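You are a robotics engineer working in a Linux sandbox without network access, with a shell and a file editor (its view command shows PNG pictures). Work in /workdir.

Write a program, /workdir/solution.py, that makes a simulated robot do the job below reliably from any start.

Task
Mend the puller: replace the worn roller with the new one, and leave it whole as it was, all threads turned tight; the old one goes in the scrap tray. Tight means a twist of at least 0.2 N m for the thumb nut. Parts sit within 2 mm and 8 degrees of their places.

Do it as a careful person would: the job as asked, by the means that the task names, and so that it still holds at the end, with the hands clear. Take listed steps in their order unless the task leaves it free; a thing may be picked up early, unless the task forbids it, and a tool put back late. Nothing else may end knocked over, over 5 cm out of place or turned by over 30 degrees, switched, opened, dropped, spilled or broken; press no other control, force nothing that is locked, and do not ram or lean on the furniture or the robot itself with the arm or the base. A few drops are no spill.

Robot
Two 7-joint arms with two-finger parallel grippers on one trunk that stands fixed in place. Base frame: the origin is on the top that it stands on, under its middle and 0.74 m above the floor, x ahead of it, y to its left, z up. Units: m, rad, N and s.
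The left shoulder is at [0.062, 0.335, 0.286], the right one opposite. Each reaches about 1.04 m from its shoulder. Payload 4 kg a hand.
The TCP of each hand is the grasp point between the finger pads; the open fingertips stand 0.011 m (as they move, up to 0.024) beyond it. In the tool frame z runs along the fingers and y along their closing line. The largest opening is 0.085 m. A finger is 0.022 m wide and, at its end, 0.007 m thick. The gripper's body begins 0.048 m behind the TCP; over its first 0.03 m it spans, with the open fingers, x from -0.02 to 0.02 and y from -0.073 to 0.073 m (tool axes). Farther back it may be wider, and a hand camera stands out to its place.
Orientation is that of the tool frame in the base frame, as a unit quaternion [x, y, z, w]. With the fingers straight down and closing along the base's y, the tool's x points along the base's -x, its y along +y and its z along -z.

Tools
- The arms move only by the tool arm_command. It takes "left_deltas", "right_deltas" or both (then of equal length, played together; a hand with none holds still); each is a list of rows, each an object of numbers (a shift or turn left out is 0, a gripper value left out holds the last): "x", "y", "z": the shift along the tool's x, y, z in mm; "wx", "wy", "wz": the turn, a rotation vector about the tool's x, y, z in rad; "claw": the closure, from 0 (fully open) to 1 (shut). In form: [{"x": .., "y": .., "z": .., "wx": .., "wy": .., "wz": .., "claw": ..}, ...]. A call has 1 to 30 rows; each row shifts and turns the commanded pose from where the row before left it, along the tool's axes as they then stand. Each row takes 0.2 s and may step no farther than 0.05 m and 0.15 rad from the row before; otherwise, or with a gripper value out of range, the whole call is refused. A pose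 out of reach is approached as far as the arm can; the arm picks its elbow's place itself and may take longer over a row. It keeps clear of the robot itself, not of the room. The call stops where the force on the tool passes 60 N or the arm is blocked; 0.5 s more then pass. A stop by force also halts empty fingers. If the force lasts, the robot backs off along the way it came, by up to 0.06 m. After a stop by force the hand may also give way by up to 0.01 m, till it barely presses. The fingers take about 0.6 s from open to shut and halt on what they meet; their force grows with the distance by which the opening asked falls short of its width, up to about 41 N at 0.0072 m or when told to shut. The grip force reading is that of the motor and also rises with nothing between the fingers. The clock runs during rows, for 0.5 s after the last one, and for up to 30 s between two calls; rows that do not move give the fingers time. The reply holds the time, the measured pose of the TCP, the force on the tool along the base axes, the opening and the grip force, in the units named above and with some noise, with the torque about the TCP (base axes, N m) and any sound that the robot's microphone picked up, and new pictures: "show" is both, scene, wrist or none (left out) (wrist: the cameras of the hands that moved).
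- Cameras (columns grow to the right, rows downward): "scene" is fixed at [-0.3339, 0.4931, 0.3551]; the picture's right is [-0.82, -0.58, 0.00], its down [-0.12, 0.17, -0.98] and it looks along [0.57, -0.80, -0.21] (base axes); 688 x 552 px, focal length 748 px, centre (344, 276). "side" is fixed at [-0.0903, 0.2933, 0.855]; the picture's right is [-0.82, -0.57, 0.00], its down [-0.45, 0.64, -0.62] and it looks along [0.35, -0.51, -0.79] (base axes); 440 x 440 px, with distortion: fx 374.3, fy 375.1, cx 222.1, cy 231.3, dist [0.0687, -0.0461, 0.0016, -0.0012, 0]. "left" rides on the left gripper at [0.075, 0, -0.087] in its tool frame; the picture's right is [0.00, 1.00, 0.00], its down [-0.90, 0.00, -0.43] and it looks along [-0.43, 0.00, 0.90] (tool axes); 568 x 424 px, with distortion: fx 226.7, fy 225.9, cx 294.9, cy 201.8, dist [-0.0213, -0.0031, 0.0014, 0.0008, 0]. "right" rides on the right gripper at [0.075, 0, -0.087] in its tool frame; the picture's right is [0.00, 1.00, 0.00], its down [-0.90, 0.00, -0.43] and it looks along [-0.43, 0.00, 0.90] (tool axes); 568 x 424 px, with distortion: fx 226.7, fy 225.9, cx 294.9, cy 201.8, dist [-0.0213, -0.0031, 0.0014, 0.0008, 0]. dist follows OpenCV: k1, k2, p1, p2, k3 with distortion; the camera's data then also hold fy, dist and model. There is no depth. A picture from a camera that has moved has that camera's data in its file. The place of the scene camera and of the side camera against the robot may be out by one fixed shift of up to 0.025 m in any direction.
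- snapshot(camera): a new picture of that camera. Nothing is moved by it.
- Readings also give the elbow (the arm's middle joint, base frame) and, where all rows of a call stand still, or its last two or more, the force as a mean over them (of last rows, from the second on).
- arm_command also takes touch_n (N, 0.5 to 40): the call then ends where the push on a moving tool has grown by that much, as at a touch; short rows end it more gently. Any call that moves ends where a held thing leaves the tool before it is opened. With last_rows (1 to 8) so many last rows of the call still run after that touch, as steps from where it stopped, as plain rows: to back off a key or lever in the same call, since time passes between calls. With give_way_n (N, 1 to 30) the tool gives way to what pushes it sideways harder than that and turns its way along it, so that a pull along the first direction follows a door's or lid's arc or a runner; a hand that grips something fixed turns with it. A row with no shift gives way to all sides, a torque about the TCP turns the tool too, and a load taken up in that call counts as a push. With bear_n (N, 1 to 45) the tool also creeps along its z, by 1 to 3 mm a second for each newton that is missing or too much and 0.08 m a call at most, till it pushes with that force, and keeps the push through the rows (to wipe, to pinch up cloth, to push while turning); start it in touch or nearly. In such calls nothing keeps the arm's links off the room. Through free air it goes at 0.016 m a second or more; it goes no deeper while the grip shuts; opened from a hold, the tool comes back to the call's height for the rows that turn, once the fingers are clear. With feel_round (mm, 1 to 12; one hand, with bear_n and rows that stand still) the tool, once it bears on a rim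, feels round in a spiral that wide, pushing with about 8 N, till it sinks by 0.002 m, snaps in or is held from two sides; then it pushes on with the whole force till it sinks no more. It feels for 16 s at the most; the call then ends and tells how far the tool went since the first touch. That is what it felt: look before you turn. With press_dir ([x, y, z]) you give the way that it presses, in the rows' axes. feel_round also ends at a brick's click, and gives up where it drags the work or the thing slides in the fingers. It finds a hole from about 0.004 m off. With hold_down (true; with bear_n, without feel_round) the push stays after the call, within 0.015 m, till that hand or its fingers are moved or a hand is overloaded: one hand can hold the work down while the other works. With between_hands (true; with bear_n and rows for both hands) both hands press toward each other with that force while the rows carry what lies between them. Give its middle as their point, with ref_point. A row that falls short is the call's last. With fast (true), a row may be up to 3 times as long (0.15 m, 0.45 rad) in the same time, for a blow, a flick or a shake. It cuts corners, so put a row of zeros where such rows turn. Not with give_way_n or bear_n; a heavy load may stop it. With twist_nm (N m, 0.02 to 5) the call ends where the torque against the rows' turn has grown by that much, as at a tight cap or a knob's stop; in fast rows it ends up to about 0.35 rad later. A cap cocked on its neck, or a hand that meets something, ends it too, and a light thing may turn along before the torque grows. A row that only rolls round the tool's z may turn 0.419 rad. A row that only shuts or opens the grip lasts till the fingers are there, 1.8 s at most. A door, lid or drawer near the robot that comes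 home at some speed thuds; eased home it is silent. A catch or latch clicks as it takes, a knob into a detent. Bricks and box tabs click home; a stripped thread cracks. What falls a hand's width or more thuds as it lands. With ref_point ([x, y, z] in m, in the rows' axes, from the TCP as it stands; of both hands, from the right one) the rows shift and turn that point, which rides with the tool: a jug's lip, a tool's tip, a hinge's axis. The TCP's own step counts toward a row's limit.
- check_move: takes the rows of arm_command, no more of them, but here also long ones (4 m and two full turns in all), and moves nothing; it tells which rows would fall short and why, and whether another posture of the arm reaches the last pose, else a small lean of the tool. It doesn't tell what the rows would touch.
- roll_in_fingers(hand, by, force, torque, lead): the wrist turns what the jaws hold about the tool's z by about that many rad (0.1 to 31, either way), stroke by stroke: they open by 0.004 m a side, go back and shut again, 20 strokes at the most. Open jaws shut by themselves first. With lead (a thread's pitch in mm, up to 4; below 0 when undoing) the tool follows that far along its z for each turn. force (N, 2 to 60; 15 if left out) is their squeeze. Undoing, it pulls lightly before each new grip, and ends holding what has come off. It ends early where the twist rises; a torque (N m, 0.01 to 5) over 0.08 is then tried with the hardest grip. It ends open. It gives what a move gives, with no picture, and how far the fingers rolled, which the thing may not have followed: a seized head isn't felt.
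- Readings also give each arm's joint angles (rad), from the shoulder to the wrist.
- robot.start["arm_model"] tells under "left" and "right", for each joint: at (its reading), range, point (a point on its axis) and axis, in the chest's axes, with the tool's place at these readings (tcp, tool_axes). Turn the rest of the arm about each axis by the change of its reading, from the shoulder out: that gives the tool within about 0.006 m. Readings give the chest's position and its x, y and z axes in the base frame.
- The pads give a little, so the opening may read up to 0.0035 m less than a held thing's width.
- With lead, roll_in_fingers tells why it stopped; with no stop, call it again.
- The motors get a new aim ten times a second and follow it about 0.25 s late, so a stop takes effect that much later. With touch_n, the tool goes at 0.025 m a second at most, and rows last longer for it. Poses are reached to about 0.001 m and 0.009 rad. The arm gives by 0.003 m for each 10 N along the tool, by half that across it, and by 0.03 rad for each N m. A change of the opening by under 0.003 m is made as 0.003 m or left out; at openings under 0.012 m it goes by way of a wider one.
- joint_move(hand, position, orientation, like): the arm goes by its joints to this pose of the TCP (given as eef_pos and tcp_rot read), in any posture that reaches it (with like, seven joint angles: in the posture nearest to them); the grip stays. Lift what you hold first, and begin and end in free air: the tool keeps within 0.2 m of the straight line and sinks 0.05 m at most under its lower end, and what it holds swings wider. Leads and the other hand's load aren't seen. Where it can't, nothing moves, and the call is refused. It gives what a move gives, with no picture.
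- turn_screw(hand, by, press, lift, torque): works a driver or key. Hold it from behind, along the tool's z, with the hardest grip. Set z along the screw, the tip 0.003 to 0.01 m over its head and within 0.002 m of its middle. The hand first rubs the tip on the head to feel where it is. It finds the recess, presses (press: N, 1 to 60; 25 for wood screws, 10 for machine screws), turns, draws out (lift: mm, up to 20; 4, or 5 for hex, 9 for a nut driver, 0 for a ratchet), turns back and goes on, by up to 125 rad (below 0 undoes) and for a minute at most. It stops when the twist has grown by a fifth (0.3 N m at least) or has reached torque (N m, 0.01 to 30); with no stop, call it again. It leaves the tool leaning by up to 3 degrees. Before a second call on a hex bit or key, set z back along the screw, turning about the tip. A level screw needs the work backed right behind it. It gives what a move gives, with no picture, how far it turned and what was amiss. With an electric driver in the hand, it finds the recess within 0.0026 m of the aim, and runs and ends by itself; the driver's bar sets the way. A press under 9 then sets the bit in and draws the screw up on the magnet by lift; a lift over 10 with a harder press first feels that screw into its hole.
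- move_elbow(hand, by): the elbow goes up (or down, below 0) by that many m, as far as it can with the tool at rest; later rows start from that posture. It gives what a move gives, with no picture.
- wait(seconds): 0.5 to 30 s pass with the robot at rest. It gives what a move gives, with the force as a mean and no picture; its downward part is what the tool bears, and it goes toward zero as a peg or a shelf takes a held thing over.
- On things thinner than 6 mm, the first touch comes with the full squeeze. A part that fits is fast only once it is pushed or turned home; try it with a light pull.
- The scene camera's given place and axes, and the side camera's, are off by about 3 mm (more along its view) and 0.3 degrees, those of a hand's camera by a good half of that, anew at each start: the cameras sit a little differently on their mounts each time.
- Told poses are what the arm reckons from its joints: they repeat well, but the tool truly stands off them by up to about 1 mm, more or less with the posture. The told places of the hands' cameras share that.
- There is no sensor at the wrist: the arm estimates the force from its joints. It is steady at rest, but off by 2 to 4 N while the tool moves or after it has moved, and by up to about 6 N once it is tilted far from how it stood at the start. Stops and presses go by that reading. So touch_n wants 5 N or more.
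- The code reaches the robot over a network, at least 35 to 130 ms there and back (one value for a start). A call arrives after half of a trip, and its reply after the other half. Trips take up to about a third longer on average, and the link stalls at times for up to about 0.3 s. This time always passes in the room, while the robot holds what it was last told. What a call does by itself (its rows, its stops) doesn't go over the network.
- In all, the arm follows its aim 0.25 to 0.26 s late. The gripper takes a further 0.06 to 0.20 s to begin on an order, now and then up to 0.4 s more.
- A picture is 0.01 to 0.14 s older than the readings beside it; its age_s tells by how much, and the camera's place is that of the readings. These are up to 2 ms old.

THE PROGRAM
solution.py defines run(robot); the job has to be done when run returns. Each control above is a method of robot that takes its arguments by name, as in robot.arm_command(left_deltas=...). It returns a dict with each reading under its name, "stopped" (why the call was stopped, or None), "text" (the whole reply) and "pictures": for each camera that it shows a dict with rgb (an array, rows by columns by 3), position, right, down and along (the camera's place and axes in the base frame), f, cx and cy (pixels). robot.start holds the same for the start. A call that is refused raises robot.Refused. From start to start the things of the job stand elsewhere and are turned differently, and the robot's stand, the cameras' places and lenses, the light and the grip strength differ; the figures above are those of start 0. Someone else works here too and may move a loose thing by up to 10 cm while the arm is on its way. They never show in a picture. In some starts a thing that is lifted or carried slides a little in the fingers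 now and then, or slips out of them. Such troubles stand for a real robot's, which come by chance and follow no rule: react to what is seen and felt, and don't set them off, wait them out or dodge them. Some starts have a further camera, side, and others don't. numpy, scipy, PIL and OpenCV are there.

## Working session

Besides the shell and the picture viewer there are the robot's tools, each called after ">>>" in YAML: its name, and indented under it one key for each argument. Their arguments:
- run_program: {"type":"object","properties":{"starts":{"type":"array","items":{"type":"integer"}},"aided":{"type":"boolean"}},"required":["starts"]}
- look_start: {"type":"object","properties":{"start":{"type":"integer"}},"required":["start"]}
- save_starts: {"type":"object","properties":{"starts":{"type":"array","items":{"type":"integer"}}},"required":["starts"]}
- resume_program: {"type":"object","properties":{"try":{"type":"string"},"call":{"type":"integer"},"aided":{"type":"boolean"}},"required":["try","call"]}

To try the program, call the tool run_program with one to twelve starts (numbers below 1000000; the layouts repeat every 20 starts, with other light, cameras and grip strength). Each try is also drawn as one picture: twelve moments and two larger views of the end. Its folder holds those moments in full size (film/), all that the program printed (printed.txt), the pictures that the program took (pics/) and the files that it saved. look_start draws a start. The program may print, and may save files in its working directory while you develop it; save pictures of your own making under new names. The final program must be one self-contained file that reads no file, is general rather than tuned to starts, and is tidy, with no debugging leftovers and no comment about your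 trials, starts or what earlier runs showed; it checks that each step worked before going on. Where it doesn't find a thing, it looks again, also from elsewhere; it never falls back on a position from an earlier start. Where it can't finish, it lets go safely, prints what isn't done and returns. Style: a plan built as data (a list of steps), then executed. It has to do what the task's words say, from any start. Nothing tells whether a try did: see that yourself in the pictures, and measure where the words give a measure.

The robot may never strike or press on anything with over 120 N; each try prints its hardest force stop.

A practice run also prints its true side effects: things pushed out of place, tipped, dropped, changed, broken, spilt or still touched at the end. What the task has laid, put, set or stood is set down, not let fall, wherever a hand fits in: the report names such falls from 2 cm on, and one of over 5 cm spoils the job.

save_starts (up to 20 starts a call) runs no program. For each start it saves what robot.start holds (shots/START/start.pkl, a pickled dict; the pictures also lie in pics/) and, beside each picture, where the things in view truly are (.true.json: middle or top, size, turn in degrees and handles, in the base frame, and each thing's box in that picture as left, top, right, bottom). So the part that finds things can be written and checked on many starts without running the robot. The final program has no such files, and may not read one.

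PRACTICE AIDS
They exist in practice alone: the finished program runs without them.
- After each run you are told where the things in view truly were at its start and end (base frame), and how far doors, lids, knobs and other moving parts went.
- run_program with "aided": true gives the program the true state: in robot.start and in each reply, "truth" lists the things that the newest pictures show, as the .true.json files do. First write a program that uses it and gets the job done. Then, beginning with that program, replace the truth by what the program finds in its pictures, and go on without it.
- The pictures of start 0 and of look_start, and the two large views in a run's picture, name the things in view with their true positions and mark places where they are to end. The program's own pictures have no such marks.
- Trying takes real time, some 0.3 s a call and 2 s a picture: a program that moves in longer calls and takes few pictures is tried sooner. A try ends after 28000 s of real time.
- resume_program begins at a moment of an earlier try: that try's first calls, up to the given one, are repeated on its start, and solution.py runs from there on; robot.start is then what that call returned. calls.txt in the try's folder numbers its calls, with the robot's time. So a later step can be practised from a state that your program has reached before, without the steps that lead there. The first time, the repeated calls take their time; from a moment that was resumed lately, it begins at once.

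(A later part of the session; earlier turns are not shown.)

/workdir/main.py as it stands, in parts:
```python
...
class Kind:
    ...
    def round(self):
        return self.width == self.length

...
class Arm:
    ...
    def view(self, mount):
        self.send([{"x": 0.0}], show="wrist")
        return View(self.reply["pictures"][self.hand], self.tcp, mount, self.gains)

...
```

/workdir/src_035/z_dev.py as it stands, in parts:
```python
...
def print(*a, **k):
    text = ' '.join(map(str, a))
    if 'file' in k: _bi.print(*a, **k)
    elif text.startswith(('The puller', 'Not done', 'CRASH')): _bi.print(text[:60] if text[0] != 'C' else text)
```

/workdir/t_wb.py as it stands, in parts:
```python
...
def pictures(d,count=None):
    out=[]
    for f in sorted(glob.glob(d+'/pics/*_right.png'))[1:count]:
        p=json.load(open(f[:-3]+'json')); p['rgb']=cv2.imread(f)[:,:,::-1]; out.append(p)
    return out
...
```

View /workdir/runs/035_start324/film.png

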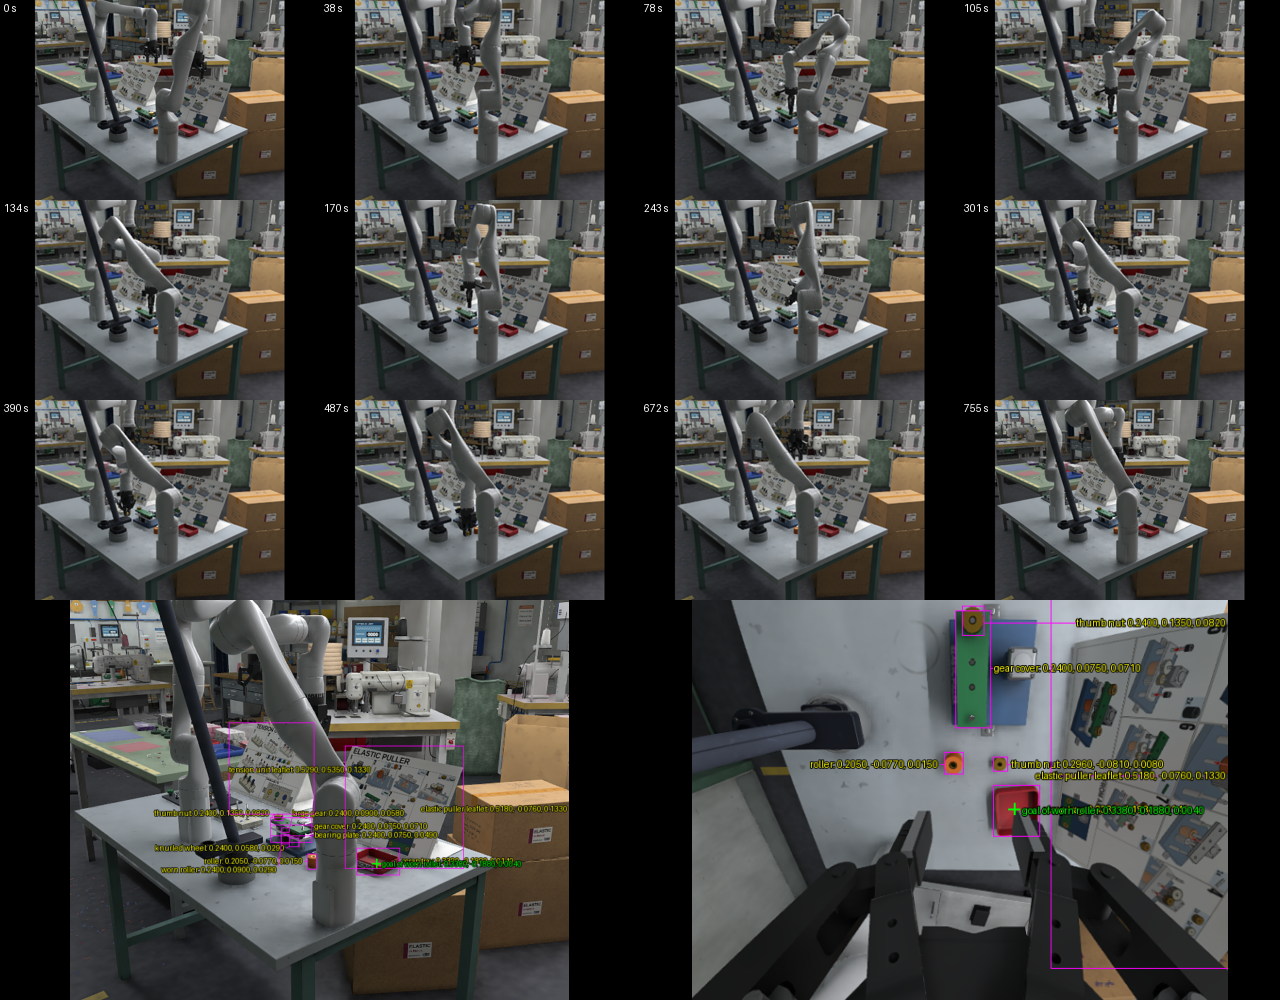

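```bash
cd /workdir; cat > poses.py <<'EOF'
import glob,json,sys,numpy as np,t_wb,main as M
d=sys.argv[1]; P=t_wb.pictures(d); F=sorted(glob.glob(d+'/pics/*_right.png'))[1:]
for f,p in zip(F,P):
    v=t_wb.view(p,np.zeros(6),np.ones(3)); a=v.tool
    print(f[-13:-10],*(v.tcp*1000).round().astype(int),round(np.degrees(np.arctan2(-a[0,1],a[1,1]))),round(np.degrees(np.arctan2(a[2,0],-a[2,2]))),end=' | ')
EOF
python3 poses.py runs/035_start324; echo; awk 'NR>=330 && NR<=420{printf "%s:%s:%s ", $1,$2,substr($4,1,3)}' runs/035_start324/calls.txt; grep -c joint runs/035_start324/calls.txt;  grep joint runs/035_start324/calls.txt | tr '\n' ' '
```

```text
008 299 -199 330 -90 0 | 010 299 -199 330 -90 0 | 012 238 -19 330 -90 0 | 015 239 171 329 -90 0 | 019 240 74 190 -90 0 | 021 241 35 125 -90 0 | 024 241 75 125 180 0 | 026 241 115 124 90 0 | 029 241 75 125 -90 0 | 086 300 -67 220 -90 0 | 090 341 -35 81 -120 0 | 098 337 5 80 135 0 | 121 277 -87 220 -90 0 | 124 276 -88 80 -90 0 | 127 301 -67 80 -15 0 | 151 313 -88 220 -90 0 | 155 315 -91 80 -90 0 | 158 340 -72 80 -15 0 | 183 151 164 220 -90 0 | 186 151 164 80 -90 0 | 190 177 181 80 -15 0 | 218 133 128 220 -90 0 | 221 134 126 80 -90 0 | 224 159 143 80 -15 0 | 250 178 154 220 -90 0 | 254 171 155 81 -105 0 | 259 198 166 80 -30 0 | 288 106 128 219 -90 0 | 291 104 128 81 -90 0 | 296 126 165 81 30 0 | 323 142 -97 220 -90 0 | 326 143 -97 80 -90 0 | 329 166 -79 80 -15 0 | 353 265 -94 220 -120 0 | 357 265 -142 80 -90 0 | 361 289 -124 80 -15 0 | 371 265 -118 81 -45 0 | 373 266 -118 47 -45 0 | 385 295 -81 81 -90 0 | 
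330:569.3:arm 331:570.0:arm 332:572.6:arm 333:574.1:arm 334:575.3:arm 335:576.0:arm 336:578.2:arm 337:579.5:arm 338:580.2:arm 339:581.4:arm 340:582.4:arm 341:584.9:arm 342:585.9:arm 343:588.6:arm 344:589.5:arm 345:590.2:arm 346:591.2:arm 347:592.3:arm 348:594.9:arm 349:595.8:arm 350:598.4:arm 351:599.1:arm 352:599.8:arm 353:601.0:arm 354:602.2:arm 355:604.7:arm 356:605.8:arm 357:608.4:arm 358:609.1:arm 359:609.9:arm 360:610.9:arm 361:611.8:arm 362:614.4:arm 363:615.4:arm 364:618.1:arm 365:618.8:arm 366:619.5:arm 367:620.5:arm 368:621.5:arm 369:624.0:arm 370:625.0:arm 371:627.6:arm 372:628.5:arm 373:629.2:arm 374:630.2:arm 375:631.1:arm 376:633.7:arm 377:634.6:arm 378:637.2:arm 379:638.1:arm 380:638.8:arm 381:639.8:arm 382:640.7:arm 383:643.3:arm 384:644.2:arm 385:646.7:arm 386:647.5:arm 387:648.2:arm 388:649.2:arm 389:650.1:arm 390:652.7:arm 391:653.6:arm 392:656.3:arm 393:657.0:arm 394:657.8:arm 395:658.7:arm 396:659.7:arm 397:662.2:arm 398:663.2:arm 399:665.7:arm 400:666.4:arm 401:667.2:arm 402:668.2:arm 403:669.1:arm 404:671.7:arm 405:672.7:arm 406:675.4:arm 407:676.2:arm 408:676.9:arm 409:677.9:arm 410:679.0:arm 411:681.6:arm 412:682.5:arm 413:685.2:arm 414:686.0:arm 415:686.7:arm 416:687.7:arm 417:688.8:arm 418:691.4:arm 419:692.3:arm 420:694.9:arm 2
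2 4.9 s joint_move 4 10.9 s joint_move 
```

```bash
cd /workdir && python3 - <<'EOF'
import cv2,numpy as np
ims=[]
for n in (90,98,124,127,155,158,186,190,221,224,254,259,291,296,326,329,357,361):
    im=cv2.imread(f'runs/035_start324/pics/{n:03d}_right.png')[60:260,170:420]; im=cv2.resize(im,None,fx=1.15,fy=1.15,interpolation=cv2.INTER_CUBIC); cv2.putText(im,str(n),(4,14),0,0.5,(0,255,255)); ims.append(im)
cv2.imwrite('v/m.png',np.vstack([np.hstack(ims[i:i+6]) for i in range(0,18,6)]))
EOF
cat > solution.py <<'EOF'
import numpy as np
def run(robot):
    s=robot.start
    print({k:s[k] for k in ('right_eef_pos','right_tcp_rot','right_opening','stopped','right_joint angles','right_elbow','left_joint angles','left_elbow','left_eef_pos')})
    print(s['text'][:1500])
EOF
awk 'NR>=300 && NR<=332{printf "%s:%s:%s ", $1,$2,substr($4,1,3)}' runs/035_start324/calls.txt
```

```text
300:529.7:arm 301:530.8:arm 302:532.5:arm 303:532.7:che 304:533.6:arm 305:534.5:arm 306:535.3:arm 307:535.5:che 308:537.0:arm 309:538.5:arm 310:539.2:arm 311:539.3:che 312:541.8:arm 313:542.6:arm 314:550.2:arm 315:552.7:arm 316:553.5:arm 317:554.9:arm 318:555.8:arm 319:555.9:che 320:557.6:arm 321:560.1:arm 322:560.8:arm 323:561.7:arm 324:562.5:arm 325:563.9:arm 326:565.0:arm 327:565.9:arm 328:566.5:che 329:567.4:arm 330:569.3:arm 331:570.0:arm 332:572.6:arm 
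```

View /workdir/v/m.png

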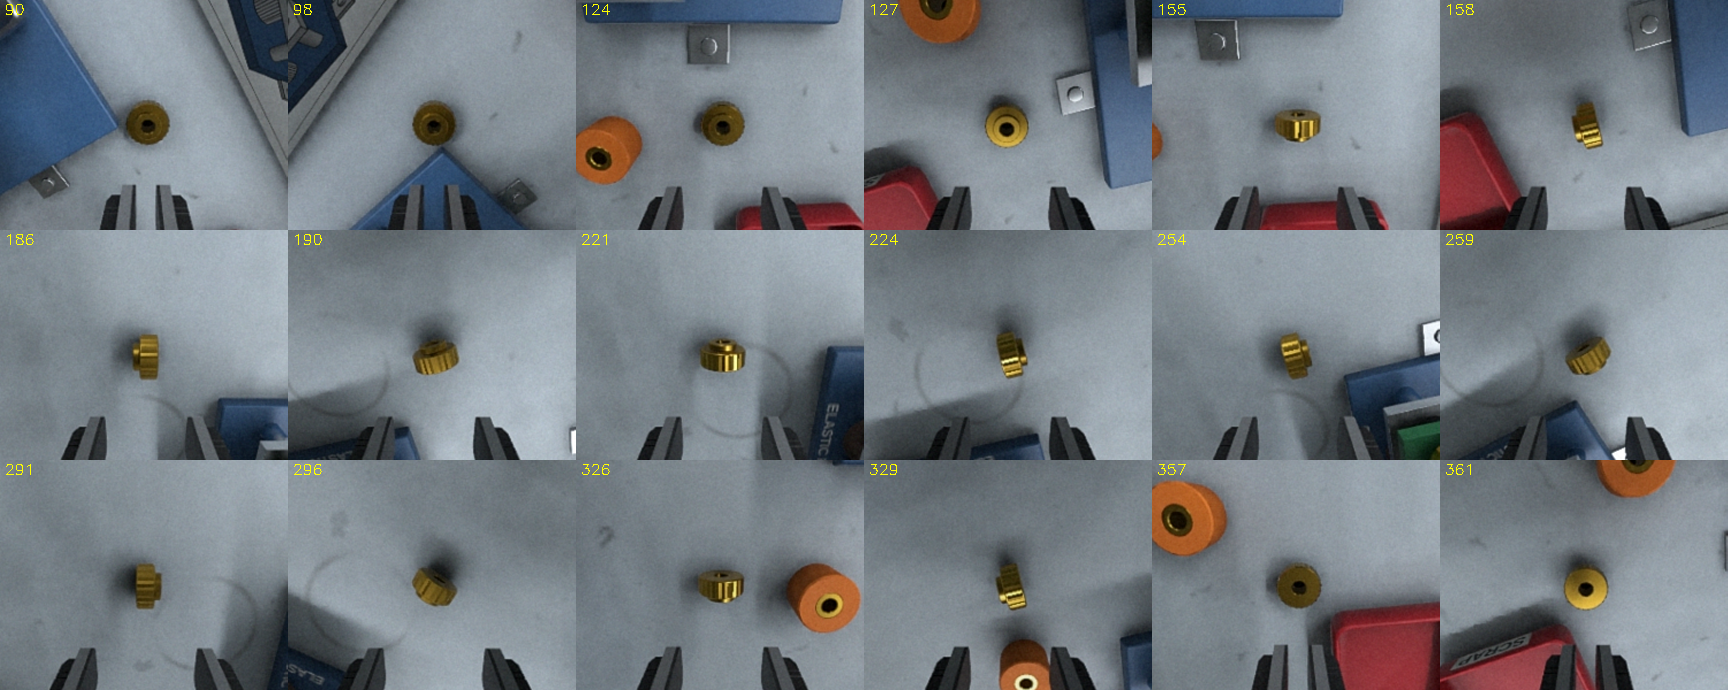

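```bash
cd /workdir && cp solution.py stub_diag.py && cp final_035.py solution.py && md5sum solution.py && wc -l solution.py && cat stub_diag.py && ls runs | tail -5 && sed -n 315,345p runs/035_start324/calls.txt
```

```text
b8ce60a608519b7e16f4b1dc0e529962  solution.py
1587 solution.py
import numpy as np
def run(robot):
    s=robot.start
    print({k:s[k] for k in ('right_eef_pos','right_tcp_rot','right_opening','stopped','right_joint angles','right_elbow','left_joint angles','left_elbow','left_eef_pos')})
    print(s['text'][:1500])
035_start331
035_start332
035_start333
035_start334
035_start335
315 552.7 s arm_command
316 553.5 s arm_command
317 554.9 s arm_command
318 555.8 s arm_command
319 555.9 s check_move
320 557.6 s arm_command
321 560.1 s arm_command
322 560.8 s arm_command
323 561.7 s arm_command
324 562.5 s arm_command
325 563.9 s arm_command
326 565.0 s arm_command
327 565.9 s arm_command
328 566.5 s check_move
329 567.4 s arm_command
330 569.3 s arm_command
331 570.0 s arm_command
332 572.6 s arm_command
333 574.1 s arm_command
334 575.3 s arm_command
335 576.0 s arm_command
336 578.2 s arm_command
337 579.5 s arm_command
338 580.2 s arm_command
339 581.4 s arm_command
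340 582.4 s arm_command
341 584.9 s arm_command
342 585.9 s arm_command
343 588.6 s arm_command
344 589.5 s arm_command
345 590.2 s arm_command
```

```bash
cd /workdir && cat src/c_arm.py
```

```text
# ---------------------------------------------------------------- moving
# A pose is [x, y, z, yaw, lean]: the fingers point down, turned by yaw and leant about their closing line.

FULL_OPENING, FINGER_WIDTH = 0.0853, 0.022
WRIST_OFFSET, UPPER_ARM, FOREARM = 0.309, 0.4208, 0.3143
UP = np.array([0, 0, 1.0, 0, 0])
MAST = [(0, 0, 0, 0, 0, 0.055, 0.1), (-0.035, 0, 0, 0.09, 0.03, 0, 0.135), (-0.12, 0, 0, 0.1, 0, 0.025, 0.7)]


def tool_axes(poses):
    angles = np.asarray(poses)[..., 3:] + [0, np.pi]
    return Rotation.from_euler("ZY", angles.reshape(-1, 2)).as_matrix().reshape(*angles.shape[:-1], 3, 3)


def fingertip(opening):
    """How far the fingertips stand beyond the TCP; they swing forward as they close."""
    return 0.93 * np.sqrt(0.05714 ** 2 - (opening / 2 - 0.0049) ** 2) - 0.029


def hand_balls(opening):
    """The hand as balls in the tool's frame: x, y, z and radius."""
    half, tip = opening / 2, fingertip(opening)
    balls = [(x, half + 0.0035, tip - back, 0.005) for x in (-0.007, 0, 0.007) for back in (0.005, 0.015, 0.026)]
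    balls += [(0, half + 0.008, tip - 0.044, 0.015), (0, half / 2 + 0.030, -0.052, 0.019), (0, 0.05, -0.072, 0.021)]
    balls += [(x, -y, z, radius) for x, y, z, radius in balls]
    balls += [(0, 0, -0.075, 0.025), (0, 0, -0.11, 0.042)] + [(0, 0, z, 0.048) for z in (-0.16, -0.21, -0.26, -0.31)]
    return np.array(balls + [(0.082, 0, -0.1, 0.028), (0.05, 0, -0.12, 0.02)])


class Arm:
    """One arm. It keeps track of the commanded pose, which rows are relative to and which is not told."""

    def __init__(self, robot, hand):
        self.robot, self.hand = robot, hand
        self.gains = np.ones(3)     # for the red, green and blue of its camera
        joints = np.array(robot.start["arm_model"][hand]["point"]) + robot.start["chest position"]
        self.shoulder = np.array([*joints[0, :2], joints[1, 2]])
        self.read(robot.start)
        self.restart()

    def read(self, reply):
        self.reply = reply
        self.tcp = np.array(reply[f"{self.hand}_eef_pos"])
        self.axes = Rotation.from_quat(reply[f"{self.hand}_tcp_rot"]).as_matrix()
        self.opening = reply[f"{self.hand}_opening"]
        self.twist = reply[f"{self.hand}_moment"][2]

    def restart(self):
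        """Take the measured pose for the commanded one, as the robot does after a stop."""
        self.aim, self.aim_axes = self.tcp.copy(), self.axes.copy()
        yaw = np.arctan2(-self.axes[0, 1], self.axes[1, 1])
        self.pose = np.array([*self.tcp, yaw, np.arctan2(self.axes[2, 0], -self.axes[2, 2])])
        _, last_joint = self.wrist(self.pose)
        self.pose[3] += wrapped(last_joint) - last_joint

    def call(self, control, **arguments):
        try:
            return getattr(self.robot, control)(**arguments)
        except self.robot.Refused as refusal:
            raise Trouble(f"{control} was refused: {refusal}") from refusal

    def send(self, rows, **options):
        """Play rows, in as many calls as they need. Tells whether they were stopped."""
        for first in range(0, len(rows), 30):
            self.read(self.call("arm_command", **{f"{self.hand}_deltas": rows[first:first + 30]}, **options))
            if self.reply["stopped"]:
                self.restart()
                return True
        return False

    def rows(self, way, step=0.04, turn=0.14):
        """Rows through the poses of way, and where they leave the commanded pose. Shifts count in 0.1 mm."""
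        rows, start, position, axes = [], self.pose, self.aim, self.aim_axes
        for end in way:
            count = int(max(np.linalg.norm((end - start)[:3]) / step, np.linalg.norm((end - start)[3:]) / turn)) + 1
            for pose in np.linspace(start, end, count + 1)[1:]:
                shift = np.round(1000 * (pose[:3] - position) @ axes, 1)
                rotation = np.round(Rotation.from_matrix(axes.T @ tool_axes(pose)).as_rotvec(), 3)
                rows.append(dict(zip(("x", "y", "z", "wx", "wy", "wz"), map(float, (*shift, *rotation)))))
                position, axes = position + axes @ shift / 1000, axes @ Rotation.from_rotvec(rotation).as_matrix()
            start = end
        return rows, position, axes

    def push(self, pose, step=0.04, **options):
        """Go straight to a pose where something may be in the way. Tells whether the move was stopped."""
        start, (rows, position, axes) = self.pose, self.rows([pose], step)
        stopped = self.send(rows, **options)
        if not stopped:
            self.pose, self.aim, self.aim_axes = pose.copy(), position, axes
        elif "row's line" in self.reply["stopped"]:
            way = (pose - start)[:3]
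            left = (position - self.tcp) @ way / (way @ way) * way
            self.pose, self.aim, self.aim_axes = pose - [*left, 0, 0], position - left, axes
        return stopped

    def move(self, pose, step=0.04, **options):
        """Go straight to a pose through free air, and check that the tool is there."""
        length = np.linalg.norm((pose - self.pose)[:3])
        if self.push(pose, step, **options):
            raise Trouble(self.reply["stopped"])
        miss, turn = np.linalg.norm(self.tcp - self.aim), Rotation.from_matrix(self.axes @ self.aim_axes.T).as_rotvec()
        if miss > 0.004 + 0.015 * length or np.linalg.norm(turn) > 0.04:
            self.restart()
            raise Trouble("the arm fell short")
        self.aim = self.aim + (0.25 if miss < 0.002 else 0.8) * (self.tcp - self.aim)
        self.aim_axes = Rotation.from_rotvec(0.25 * turn).as_matrix() @ self.aim_axes

    def roll(self, angle, opening=None, before=0.0, after=0.0, rate=0.4, **options):
        """Set the fingers, turn about the vertical, and rise before and after that. Tells whether it was stopped."""
        count = int(abs(angle) / rate) + 1
        turn, before, after = round(-angle / count, 3), round(before, 4), round(after, 4)
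        rows = [] if opening is None else [{"claw": 1 - opening / FULL_OPENING}]
        rows += [{"z": -1000 * before}] * bool(before) + [{"wz": turn}] * count + [{"z": -1000 * after}] * bool(after)
        if self.send(rows, **options):
            return True
        self.pose = self.pose + [0, 0, before + after, -turn * count, 0]
        self.aim = self.aim - self.aim_axes[:, 2] * (before + after)
        self.aim_axes = self.aim_axes @ turned(turn * count)
        return False

    def feel_round(self):
        """Bear down on what is held and feel round till it sinks."""
        if not self.send([{"x": 0.0}] * 3, bear_n=12, feel_round=2, press_dir=(-self.axes[2]).round(3).tolist()):
            self.pose[:3], self.aim = self.tcp, self.tcp.copy()

    def rise(self, height):
        """Go up from the work, which may have held the tool off its commanded pose."""
        self.push(self.pose + UP * height, 0.02)
        if np.linalg.norm(self.tcp - self.aim) > 0.0025:
            self.restart()

    def fingers(self, opening):
        self.send([{"claw": float(np.clip(1 - opening / FULL_OPENING, 0, 1))}])

    def view(self, mount):
        self.send([{"x": 0.0}], show="wrist")
        return View(self.reply["pictures"][self.hand], self.tcp, mount, self.gains)

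    def wrist(self, poses):
        """From the shoulder to the wrist, and the last joint's angle with the elbow on top."""
        arm = poses[..., :3] - WRIST_OFFSET * tool_axes(poses)[..., 2] - self.shoulder
        return arm, poses[..., 3] + np.pi - np.arctan2(arm[..., 1], arm[..., 0])

    def reaches(self, poses):
        arm, last_joint = self.wrist(poses)
        length = np.linalg.norm(arm, axis=-1)
        return (length > 0.255) & (length < 0.715) & (abs(last_joint) < 2.45) & (np.hypot(*arm[..., :2].T).T > 0.15)

    @property
    def twisted(self):
        """Whether the arm has wandered into a posture with its upper arm, forearm or wrist flipped."""
        _, _, upper_arm, _, forearm, wrist, _ = self.reply[f"{self.hand}_joint angles"]
        return abs(upper_arm) > 2.2 or abs(forearm) > 2.0 or wrist < 0

    def can_follow(self, way):
        rows, _, _ = self.rows(way, step=0.12, turn=0.5)
        return "short" not in self.call("check_move", **{f"{self.hand}_deltas": rows[:30]})["text"]

    def unfold(self, pose):
        """Rise well clear, then go to an upright pose by the joints, into the posture with the elbow on top."""
        self.push(self.pose + UP * (0.42 - self.pose[2]))
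        (x, y, z), last_joint = self.wrist(pose)
        elbow = np.arccos((x * x + y * y + z * z - UPPER_ARM ** 2 - FOREARM ** 2) / (2 * UPPER_ARM * FOREARM))
        lift = np.arctan2(np.hypot(x, y), z) - np.arctan2(FOREARM * np.sin(elbow), UPPER_ARM + FOREARM * np.cos(elbow))
        side = -np.sign(self.shoulder[1])
        like = [side * np.arctan2(y, x), lift, 0, elbow, 0, np.pi - lift - elbow, side * wrapped(last_joint)]
        self.read(self.call("joint_move", hand=self.hand, position=pose[:3].tolist(), like=np.array(like).tolist(),
                            orientation=Rotation.from_matrix(tool_axes(pose)).as_quat().tolist()))
        self.restart()
        if np.linalg.norm(self.tcp - pose[:3]) > 0.01:
            raise Trouble(f"the {self.hand} arm did not get to its place")


class Bench:
    """What is known of the table: where it is bare, where the things are, and how much room they leave."""

    CELL, CORNER = 0.003, np.array([-0.1, -0.55])

    def __init__(self, working_shoulder, idle_shoulder):
        ticks = [self.CORNER[axis] + self.CELL * np.arange(count) for axis, count in enumerate((267, 350))]
        self.points = np.stack([*np.meshgrid(*ticks, indexing="ij"), np.zeros((267, 350))], -1)
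        self.bare = np.zeros((267, 350), bool)
        self.gap = None     # signed distance to whatever is neither bare table nor a known thing
        self.robot = [(*working_shoulder[:2], 0, 0, 0, 0.052, 0.4), (*idle_shoulder[:2], 0, 0, 0, 0.066, 0.6), *MAST]
        self.puller = None
        self.places = {}

    def at(self, layer, points):
        cells = np.rint((points[..., :2] - self.CORNER) / self.CELL).astype(int).clip(0, np.array(layer.shape) - 1)
        return layer[cells[..., 0], cells[..., 1]]

    def enclosed(self):
        """The bare table together with whatever stands within it."""
        radius = 0.1 / self.CELL
        return ndimage.distance_transform_edt(ndimage.distance_transform_edt(~self.bare) < radius) > radius - 1

    def on_puller(self, x, y, z):
        return self.puller.top + turned(self.puller.heading) @ [x, y, z]

    def blocks(self, without=()):
        """The robot, the puller and the known things as blocks."""
        blocks = list(self.robot) + pieces_as_blocks(PULLER_BLOCKS, self.puller)
        for name, place in self.places.items():
            if name not in without:
                blocks += [KINDS[name].block(place)] if name in PARTS else pieces_as_blocks(TRAY_BLOCKS, place)
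        return np.array(blocks)

    def floor(self, points, without=()):
        """The height of the broad known thing under each point, or of the table."""
        blocks = self.blocks(without)
        blocks = blocks[(blocks[:, 3:5].min(1) > 0.02) & (blocks[:, 6] < STUD_TOP)]
        return ((self.beside(blocks, points) < 0.002) * blocks[:, 6]).max(-1)

    @staticmethod
    def beside(blocks, points):
        """The level distance from each point to each block."""
        x, y, heading, half_x, half_y, corner, _ = blocks.T
        offset = ((points[..., :1] - x) + 1j * (points[..., 1:2] - y)) * np.exp(-1j * heading)
        out_x, out_y = abs(offset.real) - half_x, abs(offset.imag) - half_y
        return np.hypot(out_x.clip(0), out_y.clip(0)) + np.maximum(out_x, out_y).clip(None, 0) - corner

    def map_strangers(self):
        """Whatever is not bare table, nor a known thing or its shadow, is to be kept clear of.

        So is all behind such a thing beyond the puller, where white paper may pass for bare table.
        """
        strange = ~self.bare & (self.beside(self.blocks(), self.points).min(-1) > 0.03)
        strange = ndimage.binary_opening(strange, iterations=6)
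        strange |= np.maximum.accumulate(strange & (self.points[..., 0] > self.puller.top[0] + 0.1))
        self.gap = self.CELL * (ndimage.distance_transform_edt(~strange) - ndimage.distance_transform_edt(strange))

    def from_strangers(self, points):
        """Strange things are taken to be 0.28 m high, and from 0.11 m up to lean away from the robot as leaflets do."""
        nearer = points - (points[..., 2:] - 0.11).clip(0) * [0.5, 0, 0]
        return np.max([self.at(self.gap, points), self.at(self.gap, nearer), points[..., 2] - 0.28], axis=0)

    def clearance(self, points, without=()):
        """The distance from points in the air to the nearest thing on the table."""
        blocks = self.blocks(without)
        beside, above = self.beside(blocks, points), points[..., 2:] - blocks[:, 6]
        known = np.where((beside > 0) & (above > 0), np.hypot(beside, above), np.maximum(beside, above)).min(-1)
        return np.minimum(known, self.from_strangers(points))

    def room(self, poses, balls, without=()):
        """The least distance between anything on the table and balls that ride on the tool, for each pose."""
        points = poses[:, None, :3] + balls[:, :3] @ tool_axes(poses).swapaxes(1, 2)
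        table = np.where(balls[:, 3] > 0.01, points[..., 2], np.inf)
        return (np.minimum(self.clearance(points, without), table) - balls[:, 3]).min(-1)
```

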